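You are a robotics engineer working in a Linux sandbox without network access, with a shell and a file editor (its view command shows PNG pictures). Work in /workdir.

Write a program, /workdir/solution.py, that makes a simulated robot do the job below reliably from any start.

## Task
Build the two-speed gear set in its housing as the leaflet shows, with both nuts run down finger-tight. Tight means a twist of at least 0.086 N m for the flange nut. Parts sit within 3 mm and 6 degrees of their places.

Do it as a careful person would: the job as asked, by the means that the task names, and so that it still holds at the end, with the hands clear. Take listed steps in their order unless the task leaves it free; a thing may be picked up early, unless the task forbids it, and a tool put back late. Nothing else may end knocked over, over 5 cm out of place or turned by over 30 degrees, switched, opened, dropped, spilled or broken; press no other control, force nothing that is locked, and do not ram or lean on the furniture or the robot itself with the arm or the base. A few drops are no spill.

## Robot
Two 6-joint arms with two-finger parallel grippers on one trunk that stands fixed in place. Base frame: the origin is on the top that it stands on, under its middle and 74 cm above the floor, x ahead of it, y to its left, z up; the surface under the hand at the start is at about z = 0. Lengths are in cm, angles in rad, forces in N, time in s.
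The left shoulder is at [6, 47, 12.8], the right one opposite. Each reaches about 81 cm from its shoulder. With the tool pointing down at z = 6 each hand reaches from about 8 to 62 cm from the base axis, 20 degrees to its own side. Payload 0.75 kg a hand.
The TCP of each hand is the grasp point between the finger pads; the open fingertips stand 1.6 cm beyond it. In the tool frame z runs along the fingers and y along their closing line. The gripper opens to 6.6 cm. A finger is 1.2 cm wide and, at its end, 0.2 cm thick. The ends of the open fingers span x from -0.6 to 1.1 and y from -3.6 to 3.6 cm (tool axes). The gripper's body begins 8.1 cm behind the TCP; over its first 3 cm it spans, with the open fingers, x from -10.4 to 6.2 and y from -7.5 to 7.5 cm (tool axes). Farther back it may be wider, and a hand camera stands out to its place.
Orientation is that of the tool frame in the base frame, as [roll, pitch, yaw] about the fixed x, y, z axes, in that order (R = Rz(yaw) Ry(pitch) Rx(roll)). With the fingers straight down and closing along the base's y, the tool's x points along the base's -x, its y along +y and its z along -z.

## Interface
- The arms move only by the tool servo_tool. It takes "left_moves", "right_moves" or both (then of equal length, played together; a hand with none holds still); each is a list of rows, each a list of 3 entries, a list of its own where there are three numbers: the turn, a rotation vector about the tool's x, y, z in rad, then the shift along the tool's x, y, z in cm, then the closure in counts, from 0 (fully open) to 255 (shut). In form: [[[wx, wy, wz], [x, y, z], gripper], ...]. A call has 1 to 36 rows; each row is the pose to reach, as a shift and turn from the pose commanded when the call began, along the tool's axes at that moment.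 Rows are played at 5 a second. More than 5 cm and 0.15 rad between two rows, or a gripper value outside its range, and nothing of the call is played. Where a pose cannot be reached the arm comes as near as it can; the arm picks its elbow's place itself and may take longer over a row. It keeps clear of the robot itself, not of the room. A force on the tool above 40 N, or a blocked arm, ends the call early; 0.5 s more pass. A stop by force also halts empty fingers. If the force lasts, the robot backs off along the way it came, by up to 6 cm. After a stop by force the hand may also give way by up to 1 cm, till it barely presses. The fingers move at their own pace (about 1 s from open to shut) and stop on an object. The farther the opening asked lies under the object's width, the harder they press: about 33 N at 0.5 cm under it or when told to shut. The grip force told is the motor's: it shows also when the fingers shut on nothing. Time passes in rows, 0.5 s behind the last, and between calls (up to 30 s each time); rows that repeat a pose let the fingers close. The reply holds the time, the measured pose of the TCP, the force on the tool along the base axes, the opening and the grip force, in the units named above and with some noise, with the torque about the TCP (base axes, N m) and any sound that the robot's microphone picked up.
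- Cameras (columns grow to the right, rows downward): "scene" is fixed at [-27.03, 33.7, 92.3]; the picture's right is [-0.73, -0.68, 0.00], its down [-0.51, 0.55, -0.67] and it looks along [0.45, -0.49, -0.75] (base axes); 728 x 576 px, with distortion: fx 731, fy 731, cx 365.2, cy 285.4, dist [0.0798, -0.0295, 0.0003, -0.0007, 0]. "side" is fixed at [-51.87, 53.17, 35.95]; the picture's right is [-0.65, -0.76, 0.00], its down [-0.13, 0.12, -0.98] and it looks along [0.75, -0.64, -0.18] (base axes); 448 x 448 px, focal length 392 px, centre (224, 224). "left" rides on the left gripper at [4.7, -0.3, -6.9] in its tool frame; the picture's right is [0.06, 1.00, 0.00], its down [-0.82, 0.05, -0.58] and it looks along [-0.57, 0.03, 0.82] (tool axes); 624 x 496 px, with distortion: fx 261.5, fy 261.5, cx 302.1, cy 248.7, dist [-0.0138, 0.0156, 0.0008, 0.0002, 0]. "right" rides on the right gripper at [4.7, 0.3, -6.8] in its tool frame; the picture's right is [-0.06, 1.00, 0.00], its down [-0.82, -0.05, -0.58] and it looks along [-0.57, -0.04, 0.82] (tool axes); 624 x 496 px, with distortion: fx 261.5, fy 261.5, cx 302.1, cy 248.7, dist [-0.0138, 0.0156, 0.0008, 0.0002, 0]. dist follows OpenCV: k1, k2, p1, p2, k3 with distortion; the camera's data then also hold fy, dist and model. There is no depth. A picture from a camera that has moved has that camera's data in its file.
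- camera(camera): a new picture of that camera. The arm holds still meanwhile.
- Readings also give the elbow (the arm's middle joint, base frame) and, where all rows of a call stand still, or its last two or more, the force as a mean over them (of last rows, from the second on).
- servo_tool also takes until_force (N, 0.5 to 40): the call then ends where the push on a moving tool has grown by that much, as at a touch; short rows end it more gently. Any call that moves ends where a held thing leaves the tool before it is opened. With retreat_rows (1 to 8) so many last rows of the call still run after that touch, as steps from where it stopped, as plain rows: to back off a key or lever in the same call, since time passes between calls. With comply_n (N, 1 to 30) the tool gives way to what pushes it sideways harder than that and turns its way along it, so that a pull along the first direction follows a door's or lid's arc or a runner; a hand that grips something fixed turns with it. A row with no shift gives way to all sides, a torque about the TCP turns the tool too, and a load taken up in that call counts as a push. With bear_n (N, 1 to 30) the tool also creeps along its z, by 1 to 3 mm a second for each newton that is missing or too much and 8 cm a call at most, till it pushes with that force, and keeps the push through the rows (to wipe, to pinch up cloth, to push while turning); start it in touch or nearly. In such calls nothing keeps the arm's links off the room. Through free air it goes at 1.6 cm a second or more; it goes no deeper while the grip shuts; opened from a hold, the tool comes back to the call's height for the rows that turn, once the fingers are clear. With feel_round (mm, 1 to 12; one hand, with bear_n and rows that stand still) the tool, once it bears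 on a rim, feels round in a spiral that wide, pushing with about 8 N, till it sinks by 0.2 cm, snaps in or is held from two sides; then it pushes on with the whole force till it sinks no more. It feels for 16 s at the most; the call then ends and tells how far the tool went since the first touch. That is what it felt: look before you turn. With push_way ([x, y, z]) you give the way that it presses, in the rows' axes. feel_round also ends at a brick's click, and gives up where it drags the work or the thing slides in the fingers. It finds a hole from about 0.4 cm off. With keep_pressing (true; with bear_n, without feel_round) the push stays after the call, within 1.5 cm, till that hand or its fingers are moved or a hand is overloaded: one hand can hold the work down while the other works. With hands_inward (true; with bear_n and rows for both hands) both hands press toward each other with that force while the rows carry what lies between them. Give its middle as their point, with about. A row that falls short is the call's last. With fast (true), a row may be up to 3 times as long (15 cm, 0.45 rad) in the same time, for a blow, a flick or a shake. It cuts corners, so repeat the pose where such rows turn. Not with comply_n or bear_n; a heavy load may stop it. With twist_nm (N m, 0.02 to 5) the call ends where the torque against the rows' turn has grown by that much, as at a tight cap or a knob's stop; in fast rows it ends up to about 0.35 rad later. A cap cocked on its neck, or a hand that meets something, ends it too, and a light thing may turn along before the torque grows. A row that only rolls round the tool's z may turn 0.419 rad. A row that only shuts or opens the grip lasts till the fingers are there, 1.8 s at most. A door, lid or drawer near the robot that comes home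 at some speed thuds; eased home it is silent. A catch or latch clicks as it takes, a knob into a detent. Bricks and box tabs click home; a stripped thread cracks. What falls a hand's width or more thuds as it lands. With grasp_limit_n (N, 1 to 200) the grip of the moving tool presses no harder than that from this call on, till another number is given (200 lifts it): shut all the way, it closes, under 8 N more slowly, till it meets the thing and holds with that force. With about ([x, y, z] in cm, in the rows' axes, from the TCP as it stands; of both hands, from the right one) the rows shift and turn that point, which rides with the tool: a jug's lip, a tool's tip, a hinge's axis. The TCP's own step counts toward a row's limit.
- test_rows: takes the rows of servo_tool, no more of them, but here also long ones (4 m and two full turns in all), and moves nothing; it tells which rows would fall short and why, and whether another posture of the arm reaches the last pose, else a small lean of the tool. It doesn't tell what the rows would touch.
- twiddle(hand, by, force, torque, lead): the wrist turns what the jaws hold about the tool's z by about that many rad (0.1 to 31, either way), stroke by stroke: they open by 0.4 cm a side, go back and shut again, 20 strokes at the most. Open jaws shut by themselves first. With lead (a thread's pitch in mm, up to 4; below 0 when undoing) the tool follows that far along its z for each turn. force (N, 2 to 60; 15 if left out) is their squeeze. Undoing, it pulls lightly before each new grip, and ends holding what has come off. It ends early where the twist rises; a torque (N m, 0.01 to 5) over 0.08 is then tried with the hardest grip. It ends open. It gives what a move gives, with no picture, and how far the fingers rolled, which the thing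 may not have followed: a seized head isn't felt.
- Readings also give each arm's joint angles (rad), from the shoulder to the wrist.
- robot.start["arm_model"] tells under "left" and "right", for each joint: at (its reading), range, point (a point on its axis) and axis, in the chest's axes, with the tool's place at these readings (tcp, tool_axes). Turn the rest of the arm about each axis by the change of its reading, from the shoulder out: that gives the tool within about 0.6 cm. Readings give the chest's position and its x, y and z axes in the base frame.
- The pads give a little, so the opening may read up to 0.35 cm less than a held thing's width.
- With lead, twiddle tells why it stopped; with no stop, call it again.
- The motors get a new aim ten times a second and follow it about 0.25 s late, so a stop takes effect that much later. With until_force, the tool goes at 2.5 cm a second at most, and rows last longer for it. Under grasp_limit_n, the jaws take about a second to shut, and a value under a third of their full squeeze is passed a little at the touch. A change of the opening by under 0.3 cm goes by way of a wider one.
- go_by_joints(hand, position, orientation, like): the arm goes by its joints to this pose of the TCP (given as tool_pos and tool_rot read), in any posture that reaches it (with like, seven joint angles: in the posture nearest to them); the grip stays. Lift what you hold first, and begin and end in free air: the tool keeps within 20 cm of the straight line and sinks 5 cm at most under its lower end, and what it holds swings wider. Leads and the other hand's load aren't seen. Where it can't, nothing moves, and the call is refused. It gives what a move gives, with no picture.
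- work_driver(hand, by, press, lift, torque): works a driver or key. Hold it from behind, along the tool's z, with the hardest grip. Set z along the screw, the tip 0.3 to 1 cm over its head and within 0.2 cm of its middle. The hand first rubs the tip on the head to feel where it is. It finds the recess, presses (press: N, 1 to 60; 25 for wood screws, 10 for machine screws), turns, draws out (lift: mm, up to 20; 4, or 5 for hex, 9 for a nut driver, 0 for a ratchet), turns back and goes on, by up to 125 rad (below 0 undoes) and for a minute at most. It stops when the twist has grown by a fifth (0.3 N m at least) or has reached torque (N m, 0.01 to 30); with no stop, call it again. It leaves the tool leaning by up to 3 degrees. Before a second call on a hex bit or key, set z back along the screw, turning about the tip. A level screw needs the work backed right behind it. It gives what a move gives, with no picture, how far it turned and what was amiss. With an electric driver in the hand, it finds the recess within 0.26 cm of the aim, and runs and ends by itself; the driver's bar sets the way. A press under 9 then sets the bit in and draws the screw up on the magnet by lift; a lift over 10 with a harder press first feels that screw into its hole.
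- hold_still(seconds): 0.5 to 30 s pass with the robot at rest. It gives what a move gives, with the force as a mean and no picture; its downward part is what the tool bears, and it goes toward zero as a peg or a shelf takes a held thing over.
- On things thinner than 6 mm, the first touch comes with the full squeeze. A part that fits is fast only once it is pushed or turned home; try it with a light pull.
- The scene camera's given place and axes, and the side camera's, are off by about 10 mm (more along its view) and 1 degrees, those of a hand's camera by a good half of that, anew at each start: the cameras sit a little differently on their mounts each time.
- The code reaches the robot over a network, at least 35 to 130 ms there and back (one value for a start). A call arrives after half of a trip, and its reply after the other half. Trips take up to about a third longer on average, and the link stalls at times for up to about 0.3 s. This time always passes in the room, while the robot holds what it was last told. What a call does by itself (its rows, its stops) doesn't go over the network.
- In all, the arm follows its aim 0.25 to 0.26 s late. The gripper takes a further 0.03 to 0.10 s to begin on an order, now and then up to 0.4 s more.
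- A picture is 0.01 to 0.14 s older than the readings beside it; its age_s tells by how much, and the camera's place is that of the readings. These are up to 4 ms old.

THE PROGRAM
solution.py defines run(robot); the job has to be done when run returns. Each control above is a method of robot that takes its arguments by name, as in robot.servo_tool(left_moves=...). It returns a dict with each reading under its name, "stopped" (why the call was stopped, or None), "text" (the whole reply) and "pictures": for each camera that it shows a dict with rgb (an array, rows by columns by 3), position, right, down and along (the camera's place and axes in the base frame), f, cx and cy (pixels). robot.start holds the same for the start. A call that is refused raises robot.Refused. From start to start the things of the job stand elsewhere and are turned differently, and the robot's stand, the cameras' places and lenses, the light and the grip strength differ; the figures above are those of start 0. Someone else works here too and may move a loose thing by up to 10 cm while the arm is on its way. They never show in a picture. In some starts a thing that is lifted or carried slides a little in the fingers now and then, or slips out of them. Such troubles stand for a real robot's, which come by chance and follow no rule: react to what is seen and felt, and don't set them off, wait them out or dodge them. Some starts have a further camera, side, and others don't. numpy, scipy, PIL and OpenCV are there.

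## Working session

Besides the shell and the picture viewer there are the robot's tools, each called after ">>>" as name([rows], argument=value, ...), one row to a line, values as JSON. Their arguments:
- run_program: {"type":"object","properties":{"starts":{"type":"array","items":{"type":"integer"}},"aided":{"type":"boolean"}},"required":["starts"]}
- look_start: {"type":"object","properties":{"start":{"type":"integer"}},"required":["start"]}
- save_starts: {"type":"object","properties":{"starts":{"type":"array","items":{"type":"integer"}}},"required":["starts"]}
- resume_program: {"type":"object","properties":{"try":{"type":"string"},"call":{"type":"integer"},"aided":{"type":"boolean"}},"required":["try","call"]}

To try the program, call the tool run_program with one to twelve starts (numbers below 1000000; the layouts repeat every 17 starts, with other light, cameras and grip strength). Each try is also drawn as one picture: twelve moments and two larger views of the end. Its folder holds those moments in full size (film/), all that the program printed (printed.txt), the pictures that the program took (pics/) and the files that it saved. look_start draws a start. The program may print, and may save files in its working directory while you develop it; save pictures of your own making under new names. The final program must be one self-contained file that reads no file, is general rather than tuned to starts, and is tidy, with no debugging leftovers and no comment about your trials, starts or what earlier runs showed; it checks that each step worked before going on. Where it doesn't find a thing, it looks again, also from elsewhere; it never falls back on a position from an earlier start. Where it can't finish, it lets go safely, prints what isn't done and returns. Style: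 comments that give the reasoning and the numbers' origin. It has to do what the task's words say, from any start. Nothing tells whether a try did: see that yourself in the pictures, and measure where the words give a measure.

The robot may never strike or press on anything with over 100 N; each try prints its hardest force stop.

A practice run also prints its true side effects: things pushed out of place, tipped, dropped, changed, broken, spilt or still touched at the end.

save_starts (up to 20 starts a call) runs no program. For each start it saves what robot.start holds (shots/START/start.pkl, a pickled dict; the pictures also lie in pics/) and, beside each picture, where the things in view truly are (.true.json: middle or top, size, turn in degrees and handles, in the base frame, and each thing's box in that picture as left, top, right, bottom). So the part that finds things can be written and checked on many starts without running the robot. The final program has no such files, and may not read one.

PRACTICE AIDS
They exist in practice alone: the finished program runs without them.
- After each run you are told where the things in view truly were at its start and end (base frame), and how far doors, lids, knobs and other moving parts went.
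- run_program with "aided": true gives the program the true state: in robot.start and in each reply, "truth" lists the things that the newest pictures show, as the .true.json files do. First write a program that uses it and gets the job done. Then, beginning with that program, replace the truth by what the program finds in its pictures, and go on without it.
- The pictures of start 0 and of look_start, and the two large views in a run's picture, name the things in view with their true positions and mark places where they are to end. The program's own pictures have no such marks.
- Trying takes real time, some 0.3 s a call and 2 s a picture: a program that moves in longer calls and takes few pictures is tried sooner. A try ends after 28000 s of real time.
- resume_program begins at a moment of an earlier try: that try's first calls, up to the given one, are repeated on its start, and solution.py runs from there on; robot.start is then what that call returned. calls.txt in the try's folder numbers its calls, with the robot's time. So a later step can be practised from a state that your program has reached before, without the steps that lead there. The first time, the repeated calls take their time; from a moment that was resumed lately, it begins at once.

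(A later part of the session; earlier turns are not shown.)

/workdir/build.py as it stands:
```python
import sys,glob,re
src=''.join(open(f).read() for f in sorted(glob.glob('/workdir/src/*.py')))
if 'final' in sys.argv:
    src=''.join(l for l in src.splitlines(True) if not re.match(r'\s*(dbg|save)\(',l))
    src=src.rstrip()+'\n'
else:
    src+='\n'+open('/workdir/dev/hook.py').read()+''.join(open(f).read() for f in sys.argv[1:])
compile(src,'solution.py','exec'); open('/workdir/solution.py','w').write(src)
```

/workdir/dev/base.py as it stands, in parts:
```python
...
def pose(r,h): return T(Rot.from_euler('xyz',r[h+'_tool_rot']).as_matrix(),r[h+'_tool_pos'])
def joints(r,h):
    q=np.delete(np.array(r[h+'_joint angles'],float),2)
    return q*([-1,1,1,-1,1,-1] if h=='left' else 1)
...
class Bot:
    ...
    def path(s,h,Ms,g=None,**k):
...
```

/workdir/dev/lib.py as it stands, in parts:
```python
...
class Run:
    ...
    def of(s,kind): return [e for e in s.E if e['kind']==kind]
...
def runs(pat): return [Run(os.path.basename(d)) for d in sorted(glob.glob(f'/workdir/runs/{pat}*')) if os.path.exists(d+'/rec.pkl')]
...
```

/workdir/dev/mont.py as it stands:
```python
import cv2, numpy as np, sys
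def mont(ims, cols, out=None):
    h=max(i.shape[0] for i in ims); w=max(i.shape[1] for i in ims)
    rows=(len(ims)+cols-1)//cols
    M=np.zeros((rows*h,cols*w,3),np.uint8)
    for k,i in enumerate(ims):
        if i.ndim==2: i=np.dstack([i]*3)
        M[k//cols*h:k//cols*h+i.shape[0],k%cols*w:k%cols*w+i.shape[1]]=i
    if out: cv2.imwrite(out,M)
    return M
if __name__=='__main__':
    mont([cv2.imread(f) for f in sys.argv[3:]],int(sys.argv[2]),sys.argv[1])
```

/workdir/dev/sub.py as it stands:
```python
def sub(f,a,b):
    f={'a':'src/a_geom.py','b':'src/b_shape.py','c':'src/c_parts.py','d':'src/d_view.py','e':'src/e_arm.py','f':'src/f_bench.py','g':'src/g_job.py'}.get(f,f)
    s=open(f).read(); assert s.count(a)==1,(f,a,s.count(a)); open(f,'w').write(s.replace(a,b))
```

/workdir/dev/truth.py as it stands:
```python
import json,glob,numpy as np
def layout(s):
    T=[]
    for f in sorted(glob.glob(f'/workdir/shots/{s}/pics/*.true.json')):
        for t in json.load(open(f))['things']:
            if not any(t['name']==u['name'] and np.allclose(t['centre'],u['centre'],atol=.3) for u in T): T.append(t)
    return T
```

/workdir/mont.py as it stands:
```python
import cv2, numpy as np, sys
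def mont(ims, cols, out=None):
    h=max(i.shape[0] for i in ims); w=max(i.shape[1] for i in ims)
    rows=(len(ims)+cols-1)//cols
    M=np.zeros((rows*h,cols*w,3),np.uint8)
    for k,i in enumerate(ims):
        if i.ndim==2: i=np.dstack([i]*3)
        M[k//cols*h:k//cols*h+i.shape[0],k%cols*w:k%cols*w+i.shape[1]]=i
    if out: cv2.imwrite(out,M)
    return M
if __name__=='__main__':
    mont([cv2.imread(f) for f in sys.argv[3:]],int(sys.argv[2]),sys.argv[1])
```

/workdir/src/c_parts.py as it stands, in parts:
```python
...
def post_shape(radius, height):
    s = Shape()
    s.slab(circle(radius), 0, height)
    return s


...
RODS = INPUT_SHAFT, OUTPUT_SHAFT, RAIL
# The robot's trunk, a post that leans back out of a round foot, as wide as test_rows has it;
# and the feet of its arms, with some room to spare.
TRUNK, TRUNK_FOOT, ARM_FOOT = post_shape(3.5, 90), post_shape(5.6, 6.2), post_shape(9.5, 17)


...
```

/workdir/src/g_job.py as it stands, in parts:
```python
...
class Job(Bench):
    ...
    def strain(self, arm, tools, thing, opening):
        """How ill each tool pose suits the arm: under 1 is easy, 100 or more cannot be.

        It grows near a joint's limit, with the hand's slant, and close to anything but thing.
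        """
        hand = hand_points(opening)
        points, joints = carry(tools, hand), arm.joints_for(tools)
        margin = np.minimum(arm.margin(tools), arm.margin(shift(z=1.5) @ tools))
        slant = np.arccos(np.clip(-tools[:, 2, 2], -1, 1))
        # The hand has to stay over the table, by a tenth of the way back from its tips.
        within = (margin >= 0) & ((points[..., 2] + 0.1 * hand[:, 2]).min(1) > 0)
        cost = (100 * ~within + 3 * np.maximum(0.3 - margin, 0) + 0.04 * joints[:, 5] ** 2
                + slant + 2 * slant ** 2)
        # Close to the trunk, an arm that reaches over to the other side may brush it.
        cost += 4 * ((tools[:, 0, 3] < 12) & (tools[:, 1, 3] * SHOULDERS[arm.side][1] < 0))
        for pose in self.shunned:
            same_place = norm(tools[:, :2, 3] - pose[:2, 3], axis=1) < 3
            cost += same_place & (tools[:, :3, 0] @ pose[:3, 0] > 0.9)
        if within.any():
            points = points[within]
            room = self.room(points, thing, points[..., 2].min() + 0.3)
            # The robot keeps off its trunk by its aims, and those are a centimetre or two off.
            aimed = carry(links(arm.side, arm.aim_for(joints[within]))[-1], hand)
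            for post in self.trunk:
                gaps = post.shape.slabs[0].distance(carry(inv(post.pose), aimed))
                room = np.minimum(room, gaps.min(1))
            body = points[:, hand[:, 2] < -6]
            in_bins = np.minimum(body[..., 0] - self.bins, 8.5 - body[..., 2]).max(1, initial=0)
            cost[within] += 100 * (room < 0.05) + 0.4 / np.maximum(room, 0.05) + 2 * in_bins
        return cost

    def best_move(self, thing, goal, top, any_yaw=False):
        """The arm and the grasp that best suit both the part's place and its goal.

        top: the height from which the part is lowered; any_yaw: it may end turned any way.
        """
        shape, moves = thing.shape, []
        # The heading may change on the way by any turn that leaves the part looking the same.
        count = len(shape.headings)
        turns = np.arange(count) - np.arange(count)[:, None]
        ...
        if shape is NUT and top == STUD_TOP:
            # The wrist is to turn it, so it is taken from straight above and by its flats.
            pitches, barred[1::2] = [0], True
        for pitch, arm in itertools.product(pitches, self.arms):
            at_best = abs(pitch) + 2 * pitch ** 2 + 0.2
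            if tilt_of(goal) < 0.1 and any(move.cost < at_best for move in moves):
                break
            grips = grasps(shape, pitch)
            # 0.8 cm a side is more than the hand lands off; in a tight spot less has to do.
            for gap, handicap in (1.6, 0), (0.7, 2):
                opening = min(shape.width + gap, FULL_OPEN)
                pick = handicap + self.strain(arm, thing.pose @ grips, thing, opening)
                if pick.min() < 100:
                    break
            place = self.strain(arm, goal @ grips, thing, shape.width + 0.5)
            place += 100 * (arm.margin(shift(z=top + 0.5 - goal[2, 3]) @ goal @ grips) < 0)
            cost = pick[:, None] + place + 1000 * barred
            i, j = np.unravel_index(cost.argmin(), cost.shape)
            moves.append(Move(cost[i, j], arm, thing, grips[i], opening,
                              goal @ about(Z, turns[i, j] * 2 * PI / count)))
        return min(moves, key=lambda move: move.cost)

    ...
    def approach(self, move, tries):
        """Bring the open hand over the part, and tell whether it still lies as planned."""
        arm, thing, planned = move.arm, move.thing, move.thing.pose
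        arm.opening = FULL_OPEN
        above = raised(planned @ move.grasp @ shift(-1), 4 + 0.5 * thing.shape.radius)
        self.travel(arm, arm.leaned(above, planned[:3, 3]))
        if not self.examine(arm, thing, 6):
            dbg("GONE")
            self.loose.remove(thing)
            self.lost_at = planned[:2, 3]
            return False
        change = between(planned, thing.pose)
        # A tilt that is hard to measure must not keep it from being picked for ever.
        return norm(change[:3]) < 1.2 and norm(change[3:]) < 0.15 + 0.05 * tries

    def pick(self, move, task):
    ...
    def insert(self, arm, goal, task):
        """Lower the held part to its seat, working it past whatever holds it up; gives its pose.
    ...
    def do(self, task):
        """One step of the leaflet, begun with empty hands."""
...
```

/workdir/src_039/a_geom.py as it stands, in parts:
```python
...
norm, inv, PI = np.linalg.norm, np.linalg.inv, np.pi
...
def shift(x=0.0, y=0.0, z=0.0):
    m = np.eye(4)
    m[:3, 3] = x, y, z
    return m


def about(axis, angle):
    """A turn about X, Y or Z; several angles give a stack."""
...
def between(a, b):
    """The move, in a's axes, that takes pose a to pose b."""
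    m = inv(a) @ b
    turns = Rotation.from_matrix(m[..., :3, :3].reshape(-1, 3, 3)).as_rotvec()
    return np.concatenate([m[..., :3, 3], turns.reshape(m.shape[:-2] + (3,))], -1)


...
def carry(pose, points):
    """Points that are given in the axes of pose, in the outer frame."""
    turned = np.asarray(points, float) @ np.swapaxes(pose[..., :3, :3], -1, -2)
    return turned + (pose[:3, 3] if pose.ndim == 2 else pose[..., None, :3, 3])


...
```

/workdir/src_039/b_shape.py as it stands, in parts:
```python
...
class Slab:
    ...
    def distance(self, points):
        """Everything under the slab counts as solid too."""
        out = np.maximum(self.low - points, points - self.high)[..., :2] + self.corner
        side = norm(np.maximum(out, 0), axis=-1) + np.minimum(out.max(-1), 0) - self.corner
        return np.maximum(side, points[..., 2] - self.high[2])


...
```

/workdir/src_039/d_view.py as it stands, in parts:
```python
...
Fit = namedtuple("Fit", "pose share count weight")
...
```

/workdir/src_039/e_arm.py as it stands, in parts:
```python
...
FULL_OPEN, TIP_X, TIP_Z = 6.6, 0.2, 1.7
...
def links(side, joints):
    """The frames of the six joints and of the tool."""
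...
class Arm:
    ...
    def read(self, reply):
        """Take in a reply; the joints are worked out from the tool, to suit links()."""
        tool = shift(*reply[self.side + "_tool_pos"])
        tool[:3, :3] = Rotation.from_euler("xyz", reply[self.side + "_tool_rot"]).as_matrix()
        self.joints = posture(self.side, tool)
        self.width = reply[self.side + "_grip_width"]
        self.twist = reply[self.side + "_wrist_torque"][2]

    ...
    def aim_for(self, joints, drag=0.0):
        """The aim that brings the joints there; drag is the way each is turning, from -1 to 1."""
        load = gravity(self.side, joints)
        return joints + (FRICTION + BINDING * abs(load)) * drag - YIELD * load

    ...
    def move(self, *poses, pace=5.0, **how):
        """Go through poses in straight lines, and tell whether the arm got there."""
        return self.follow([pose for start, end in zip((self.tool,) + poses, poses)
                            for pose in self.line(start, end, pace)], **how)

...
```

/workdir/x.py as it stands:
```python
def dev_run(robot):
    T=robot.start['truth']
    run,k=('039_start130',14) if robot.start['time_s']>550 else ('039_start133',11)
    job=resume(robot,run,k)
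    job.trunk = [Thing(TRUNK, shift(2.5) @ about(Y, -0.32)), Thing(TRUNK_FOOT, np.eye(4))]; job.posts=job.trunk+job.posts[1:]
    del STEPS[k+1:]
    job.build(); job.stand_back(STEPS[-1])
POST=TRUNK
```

```bash
cd /workdir && ls runs | tail -3; for r in $(ls runs | tail -2); do W=170 ./lg $r | grep -v "sight\|held\|bring" | head -40; done
```

```text
042_start130
043_start130
044_start133
[2 0s] STATE 14
[2 0s] RELAY 3.862 3.755 0.722 left [22.0 20.0] 0.0 0.6
[2 0s] fly left [7.7 6.2 7.4] room 1.534 z 13.679 2
[4 595s] examine [(0.89, 127, ([-0.05, 0.08, 0.2 , -0. , -0. , 0. ]))]
[6 597s] examine [(0.81, 126, ([-0.07, -0.08, 0.01, -0. , 0. , 0. ]))]
[6 597s] grasp off [-2.2 0.4 0.3 1.7 -3.4 -3.7]
[7 598s] grasp off [-0.3 -0.6 -0.3 0.8 -1.1 -0.7]
[8 600s] gripped 3.08 [0.0 0.1 0.4 -1.1 0.7 2.2]
[9 602s] fly left [22.4 20.7 3.7] room 2.465 z 6.157 2
[13 610s] STEP ball bearing left 0.736 pitch 0.0 place -74.459
[13 610s] fly left [21.6 18.7 7.0] room 2.586 z 5.399 2
[15 614s] examine [(0.89, 144, ([ 0.15, 0.05, -0.03, 0.01, -0. , -0.55]))]
[17 616s] examine [(0.95, 130, ([-0.02, -0.01, 0.02, 0. , -0. , 0. ]))]
[17 616s] grasp off [-0.3 1.3 0.3 4.7 1.4 -6.9]
[18 617s] gripped 3.08 [1.5 -0.1 -0.1 4.9 -0.9 9.2]
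[19 619s] fly left [30.4 -2.1 13.9] room 1.52 z 14.196 2
[30 634s] pressed [-0.8 -0.9 -7.1 0.3 -16.0 -0.0]
[33 637s] seated 0.895 114 [0.1 -0.1 -0.1 1.4 -8.5 2616.5] ERR [-7.1 2.8 -0.2] tilt0 yaw0
[33 637s] TRUTH ['ball bearing [31.0, -2.1] z[1.9, 2.9] tilt0 yaw150.0', 'ball bearing [31.0, -2.1] z[9.0, 10.0] tilt0 yaw-7.0']
[33 637s] STATE 17
[33 637s] fly left [28.0 43.2 18.0] room 1.923 z 13.7 2
[34 641s] fly right [28.0 -43.2 18.0] room 5.0 z 18.004 2
[2 0s] STATE 11
[2 0s] RELAY 4.429 0.214 0.719 left [14.0 4.0] 0.0 0.0
[2 0s] fly right [28.0 -43.2 18.0] room 2.269 z 13.7 2
[3 509s] fly left [10.9 19.8 7.0] room 3.841 z 17.717 2
[5 512s] examine [(0.8, 143, ([-0.1 , -0.48, -0.07, -0. , 0. , -0. ]))]
[7 514s] examine [(0.86, 135, ([-0.06, -0.09, 0. , -0. , -0. , -0. ]))]
[7 514s] grasp off [-2.1 0.1 0.2 5.1 2.3 1.2]
[8 515s] grasp off [-1.7 0.8 0.1 0.4 -1.0 1.3]
[9 517s] gripped 3.7 [0.3 -1.6 -0.1 -1.9 2.4 0.7]
[10 518s] fly left [14.0 4.0 3.5] room 3.259 z 6.015 2
[14 526s] STEP small driven gear right 0.722 pitch 0.0 place 75.764
[14 526s] fly left [28.0 43.2 18.0] room 2.731 z 5.7 2
[15 529s] fly right [14.0 5.2 6.9] room 2.94 z 17.938 2
[17 533s] examine []
[17 533s] GONE
[17 533s] fly right [13.2 -0.7 15.4] room 3.647 z 6.84 2
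[19 534s] found small driven gear [5.0 4.0 0.1] 0.812
[19 534s] RELAY 6.214 3.751 0.719 left [14.0 4.0] 0.0 0.45
[19 534s] fly right [28.0 -43.2 18.0] room 5.0 z 15.385 2
[20 546s] fly left [8.8 6.7 6.6] room 3.502 z 17.969 2
[22 548s] examine [(0.67, 145, ([-0.35, -0.3 , 0.05, -0. , -0. , -0.01]))]
[23 550s] >> servo_tool ["left hand out of reach, approached as far as the arm can: row 5 (row 5: the arm would meet the robot's body; short by 0.6 cm and 0.017 rad)"]
[23 550s] TROUBLE the hand was stopped on its way down to the small driven gear ['small driven gear [5.1, 3.9] z[0.0, 1.4] tilt0 yaw-120.0']
```

```bash
cd /workdir && cat > /tmp/e.py <<'EOF'
exec(open('dev/sub.py').read())
sub('g','''            # The robot keeps off its trunk by its aims, and those are a centimetre or two off.
            aimed = carry(links(arm.side, arm.aim_for(joints[within]))[-1], hand)
            for post in self.trunk:
                gaps = post.shape.slabs[0].distance(carry(inv(post.pose), aimed))
                room = np.minimum(room, gaps.min(1))
''','')
sub('g','''0.4 / np.maximum(room, 0.05) + 2 * in_bins
''','''0.4 / np.maximum(room, 0.05) + 2 * in_bins
            # The robot refuses aims within 0.5 cm of its trunk, wherever the hand truly is.
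            aimed = carry(links(arm.side, arm.aim_for(joints[within]))[-1], hand)
            for post in self.trunk:
                gaps = post.shape.slabs[0].distance(carry(inv(post.pose), aimed)).min(1)
                cost[within] += 10 * np.maximum(1.3 - gaps, 0)
''')
sub('c','''# The robot's trunk, a post that leans back out of a round foot, as wide as test_rows has it;
# and the feet of its arms, with some room to spare.
TRUNK, TRUNK_FOOT, ARM_FOOT = post_shape(3.5, 90), post_shape(5.6, 6.2), post_shape(9.5, 17)
''','''# The robot's trunk is a post that leans back out of a round foot; the arms have their own feet.
TRUNK, TRUNK_FOOT, ARM_FOOT = post_shape(2.7, 90), post_shape(4.7, 5.3), post_shape(9.5, 17)
''')
sub('f','shift(2.5) @ about(Y, -0.32)','shift(2.2) @ about(Y, -0.32)')
sub('g','''            # 0.8 cm a side is more than the hand lands off; in a tight spot less has to do.
            for gap, handicap in (1.6, 0), (0.7, 2):
                opening = min(shape.width + gap, FULL_OPEN)
                pick = handicap + self.strain(arm, thing.pose @ grips, thing, opening)
                if pick.min() < 100:
                    break
''','''            pick, opening = self.best_opening(arm, thing, grips)
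''')
sub('g','''    def best_move(self''','''    def best_opening(self, arm, thing, grips):
        """The strain of each grip where the part lies, with the opening that suits the place."""
        options = []
        # 0.8 cm a side is more than the hand lands off. Between things less may have to do,
        # while wide open fingers can pass on both sides of a round obstacle.
        for gap, handicap in (1.6, 0), (0.7, 2), (3, 1):
            opening = min(thing.shape.width + gap, FULL_OPEN)
            strain = handicap + self.strain(arm, thing.pose @ grips, thing, opening)
            options.append((strain, opening))
            if strain.min() < 5:
                break
        return min(options, key=lambda option: option[0].min())

    def best_move(self''')
sub('g','''        change = between(planned, thing.pose)
        # A tilt that is hard to measure must not keep it from being picked for ever.
        return norm(change[:3]) < 1.2 and norm(change[3:]) < 0.15 + 0.05 * tries
''','''        moved, turned = norm(between(planned, thing.pose).reshape(2, 3), axis=1)
        before, now = self.strain(arm, [planned, thing.pose] @ move.grasp, thing, move.opening)
        # A pose that is hard to measure must not keep the part from being picked for ever.
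        return moved < 1.2 and turned < 0.15 + 0.05 * tries and (now < before + 2 or tries > 3)
''')
EOF
python /tmp/e.py; python build.py x.py
```

```text
(no output)
```

>>> resume_program(try="039_start133", call=305, aided=true)

```text
start 133: the program ran to its end; ended at 602 s after 54 calls; force stops 0; side effects: none; picture: runs/045_start133/film.png
truly, at the start (base frame, cm): ball bearing middle [41.9, 29.7, 0.5], turned 125.0 degrees; ball bearing middle [47.6, 23.5, 0.5], turned 155.0 degrees; ball bearing middle [6.8, 11.5, 0.5], turned -169.0 degrees; ball bearing middle [23.7, 22.5, 0.5], turned 164.0 degrees; input shaft middle [41.0, 17.5, 5.0], turned -25.0 degrees; output shaft middle [41.0, 12.5, 5.0], turned -12.0 degrees; small drive gear middle [19.6, 4.2, 0.7], turned -109.0 degrees; large driven gear middle [16.2, -29.0, 0.7], turned -53.0 degrees; large drive gear middle [21.1, -4.0, 0.7], turned 47.0 degrees; small driven gear middle [11.2, 20.6, 0.7], turned -121.0 degrees; spacer sleeve middle [44.3, -16.4, 1.0], turned 118.0 degrees; grooved shift collar middle [28.6, -41.3, 1.0], turned -12.0 degrees; shift fork middle [45.5, -25.8, 1.2], turned -27.0 degrees; shift rail middle [41.0, 7.5, 3.8], turned 92.0 degrees; bearing plate middle [57.0, -40.2, 0.5], turned 5.0 degrees; flange nut middle [34.6, 9.6, 0.5], turned -89.0 degrees
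truly, at the end (base frame, cm): ball bearing middle [47.6, 23.5, 0.5], turned 155.0 degrees; ball bearing middle [6.8, 11.5, 0.5], turned -169.0 degrees; input shaft middle [31.0, -7.9, 6.1], turned -30.0 degrees; output shaft middle [31.0, -12.0, 6.1], turned -42.0 degrees; small drive gear middle [31.0, -7.9, 4.2], turned -150.0 degrees; large driven gear middle [31.0, -12.0, 4.2], turned -40.0 degrees; large drive gear middle [31.0, -7.9, 7.6], turned -31.0 degrees; small driven gear middle [31.0, -12.0, 7.6], turned -104.0 degrees; grooved shift collar middle [31.0, -12.0, 5.9], turned 49.0 degrees; shift fork middle [29.2, -13.8, 6.7], turned -134.0 degrees; shift rail middle [27.6, -15.5, 6.8], turned 77.0 degrees; bearing plate middle [57.0, -40.2, 0.5], turned 5.0 degrees; flange nut middle [34.6, 9.6, 0.5], turned -89.0 degrees; flange nut middle [49.6, 3.4, 0.5], turned -5.0 degrees; small circlip box middle [63.5, 45.0, 2.4], turned -90.0 degrees; small shim box middle [63.5, 32.0, 2.4], turned -91.0 degrees
calls 54 sim 602.0 real 97 cpu 21
```

```bash
cd /workdir && for r in $(ls runs | tail -1); do W=170 ./lg $r | grep -v "sight\|held\|bring" | sed -n '/GONE/,$p' | head -60; done
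```

```text
[17 533s] GONE
[17 533s] fly right [13.3 -0.8 15.4] room 4.623 z 6.833 2
[19 535s] found small driven gear [5.1 3.9 0.2] 0.826
[19 535s] RELAY 6.847 3.336 0.684 left [14.0 4.0] 0.0 0.6
[19 535s] fly right [28.0 -43.2 18.0] room 5.0 z 15.358 2
[20 549s] fly left [7.8 6.0 7.7] room 4.22 z 18.024 2
[22 553s] examine [(0.77, 137, ([-0.21, -0.22, -0.02, -0. , -0.01, -0.01]))]
[24 555s] examine [(0.75, 137, ([-0.09, -0.09, -0.02, -0. , 0. , -0.01]))]
[24 555s] grasp off [-1.1 -0.7 0.7 2.7 -6.7 0.6]
[25 557s] gripped 3.7 [-1.1 0.0 -0.7 1.0 8.7 1.5]
[26 558s] fly left [14.4 4.8 3.6] room 2.486 z 6.092 2
[30 566s] STEP small driven gear right 0.695 pitch 0.0 place 75.764
[30 566s] fly left [28.0 43.2 18.0] room 2.208 z 5.399 2
[31 571s] fly right [13.9 5.0 6.9] room 3.036 z 17.98 2
[33 574s] examine [(0.84, 146, ([ 0.55, 0.09, 0.14, 0.01, -0.01, -0.51]))]
[35 577s] examine [(0.85, 135, ([-0.02, -0. , -0.05, 0. , -0. , -0. ]))]
[35 577s] grasp off [-1.1 0.5 1.1 -2.5 3.4 1.7]
[36 578s] gripped 3.7 [0.4 1.7 -0.8 -1.0 2.3 -0.5]
[37 580s] fly right [30.8 -12.0 13.8] room 1.9 z 14.08 2
[50 597s] seated 0.859 128 [0.1 -0.3 1.0 14.2 17.0 3140.8] ERR [-2.4 0.2 1.0] tilt0 yaw-0
[50 597s] fly right [30.0 -13.1 16.0] room 1.716 z 11.41 2
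[52 598s] seated 0.824 131 [0.3 -0.1 1.6 27.8 8.6 3138.4] ERR [-2.6 -0.0 1.6] tilt0 yaw-0
[52 598s] TRUTH ['small driven gear [31.0, -12.0] z[6.9, 8.3] tilt0 yaw-104.0']
[52 598s] STATE 17
[52 598s] fly right [28.0 -43.2 18.0] room 3.691 z 15.928 2
[53 601s] fly left [28.0 43.2 18.0] room 5.0 z 18.129 2
```

```bash
cd /workdir && cat dev/lib.py | head -40; cat > /tmp/st.py <<'EOF'
import sys; sys.path.insert(0,'dev'); exec(open('dev/lib.py').read())
Zs=[]
for R in runs('03[6-9]'):
    for e in R.of('fit'):
        if 'examine' in e['stack'] and 'pick' in e['stack'] and e['shape'] not in ('RAIL','INPUT_SHAFT','OUTPUT_SHAFT','RACK'):
            f=Fit(*e['fit'])
            if f.share>0.8 and f.pose[2,2]>.99 and f.pose[2,3]<1: Zs.append((f.pose[2,3],R.name if hasattr(R,'name') else '',e['shape'],f.pose[:2,3]))
print(len(Zs),np.percentile([z[0] for z in Zs],[0,1,5,50,95,99,100]))
for z in sorted(Zs,key=lambda z:z[0])[:30:3]: print(z)
EOF
python /tmp/st.py
```

```text
import glob,os,sys,pickle,json,time
for _f in sorted(glob.glob('/workdir/src/*.py')): exec(compile(open(_f).read(),_f,'exec'))
from mont import mont
np.set_printoptions(precision=3,suppress=True,linewidth=190)
NAMES={id(v):k for k,v in list(globals().items()) if isinstance(v,Shape)}
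_vi=View.__init__
def _init(s,p,things=()):
    _vi(s,p,things); s.rgb=p['rgb']
View.__init__=_init
def start(s): return pickle.load(open(f'/workdir/shots/{s}/start.pkl','rb'))
def draw(v,items,k=2,crop=None,text=None,gamma=1,mask=True,at=None):
    im=cv2.LUT(np.ascontiguousarray(v.rgb[...,::-1]),(255*(np.arange(256)/255)**gamma).astype('u1'))
    if mask: im[cv2.morphologyEx(v.free,cv2.MORPH_GRADIENT,np.ones((2,2),'u1'))>0]=(255,120,0)
    im=cv2.resize(im,None,fx=k,fy=k,interpolation=cv2.INTER_CUBIC)
    for (shape,M),col in zip(items,itertools.cycle([(0,255,0),(0,0,255),(255,0,255),(0,255,255)])):
        P,W=v.edges(shape,M)
        for p in v.pixels(carry(M,P)): cv2.circle(im,tuple(np.rint(((p+.5)*k-.5)*16).astype(int)),14,col,-1,cv2.LINE_AA,4)
    if crop:
        s,M=items[0]; c=v.pixels(carry(M,s.points.mean(0)))*k if at is None else np.array(at)*k
        im=cv2.getRectSubPix(im,(crop,crop) if np.isscalar(crop) else crop,tuple(np.clip(np.rint(c),0,[im.shape[1]-2,im.shape[0]-2])+.5))
    if text: cv2.putText(im,text,(3,14),0,.45,(0,0,0),3); cv2.putText(im,text,(3,14),0,.45,(255,255,255),1)
    return im
exec(open('/workdir/dev/hook.py').read()); np.set_printoptions(precision=3,suppress=True,linewidth=190)
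class Run:
    def __init__(s,name):
        s.dir=(glob.glob(f'/workdir/runs/{name}') or glob.glob(f'/workdir/runs/{name}*'))[0]; s.name=os.path.basename(s.dir); s.E=[]; f=open(s.dir+'/rec.pkl','rb')
        while True:
            try: s.E.append(pickle.load(f))
            except Exception: break
        s.pics={p['id']:p for e in s.of('call') for p in e['reply']['pictures'].values()}
    def of(s,kind): return [e for e in s.E if e['kind']==kind]
    def view(s,e):
        v=View(dict(s.pics[e['view']],rgb=cv2.imread(f"{s.dir}/im/{e['view']}.png")[...,::-1]),[Thing(globals()[n],p) for n,p in e.get('things',()) if n]); v.pose=e['cam']
        for c,m in e['covers']: v.cover(carry(v.pose,c),m)
        return v
    def state(s,name='end'):
        with open(f'{s.dir}/state_{name}.pkl','rb') as f: return _U(f).load()
def runs(pat): return [Run(os.path.basename(d)) for d in sorted(glob.glob(f'/workdir/runs/{pat}*')) if os.path.exists(d+'/rec.pkl')]
from truth import layout
TN={'ball bearing':'BEARING','input shaft':'INPUT_SHAFT','output shaft':'OUTPUT_SHAFT','small drive gear':'SMALL_DRIVE','large driven gear':'LARGE_DRIVEN','large drive gear':'LARGE_DRIVE','small driven gear':'SMALL_DRIVEN','grooved shift collar':'COLLAR','spacer sleeve':'SLEEVE','shift fork':'FORK','bearing plate':'PLATE','flange nut':'NUT','shift rail':'RAIL'}
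1316 [-0.349 -0.281 -0.195 -0.034  0.112  0.185  0.412]
(np.float64(-0.34929995430997257), '036_start111', 'BEARING', array([48.447, 14.086]))
(np.float64(-0.3439455485181452), '038_start128', 'BEARING', array([48.375, 14.121]))
(np.float64(-0.3128111545925803), '036_start103', 'BEARING', array([35.19 , 45.088]))
(np.float64(-0.29918780121967214), '039_start137', 'BEARING', array([35.203, 45.089]))
(np.float64(-0.282305640398334), '038_start120', 'BEARING', array([35.189, 45.144]))
(np.float64(-0.26292269871939766), '036_start103', 'BEARING', array([41.61 , 28.062]))
(np.float64(-0.2625822719718287), '036_start109', 'SLEEVE', array([ 36.842, -17.06 ]))
(np.float64(-0.25944774118901526), '039_start137', 'BEARING', array([41.609, 28.047]))
(np.float64(-0.24537493423239262), '037_start116', 'BEARING', array([46.938, 23.481]))
(np.float64(-0.24349778784903414), '037_start109', 'SLEEVE', array([ 36.889, -17.078]))
```

```bash
cd /workdir && cat > /tmp/e.py <<'EOF'
exec(open('dev/sub.py').read())
sub('g','''        # The hand has to stay over the table, by a tenth of the way back from its tips.
        within = (margin >= 0) & ((points[..., 2] + 0.1 * hand[:, 2]).min(1) > 0)
''','''        # The hand has to stay over the table, by a tenth of the way back from its tips.
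        # A part that is measured under zero shows that the arm's heights are off there.
        table = min(thing.pose[2, 3], 0) if thing else 0
        within = (margin >= 0) & ((points[..., 2] + 0.1 * hand[:, 2]).min(1) > table)
''')
EOF
python /tmp/e.py; python build.py
```

```text
(no output)
```

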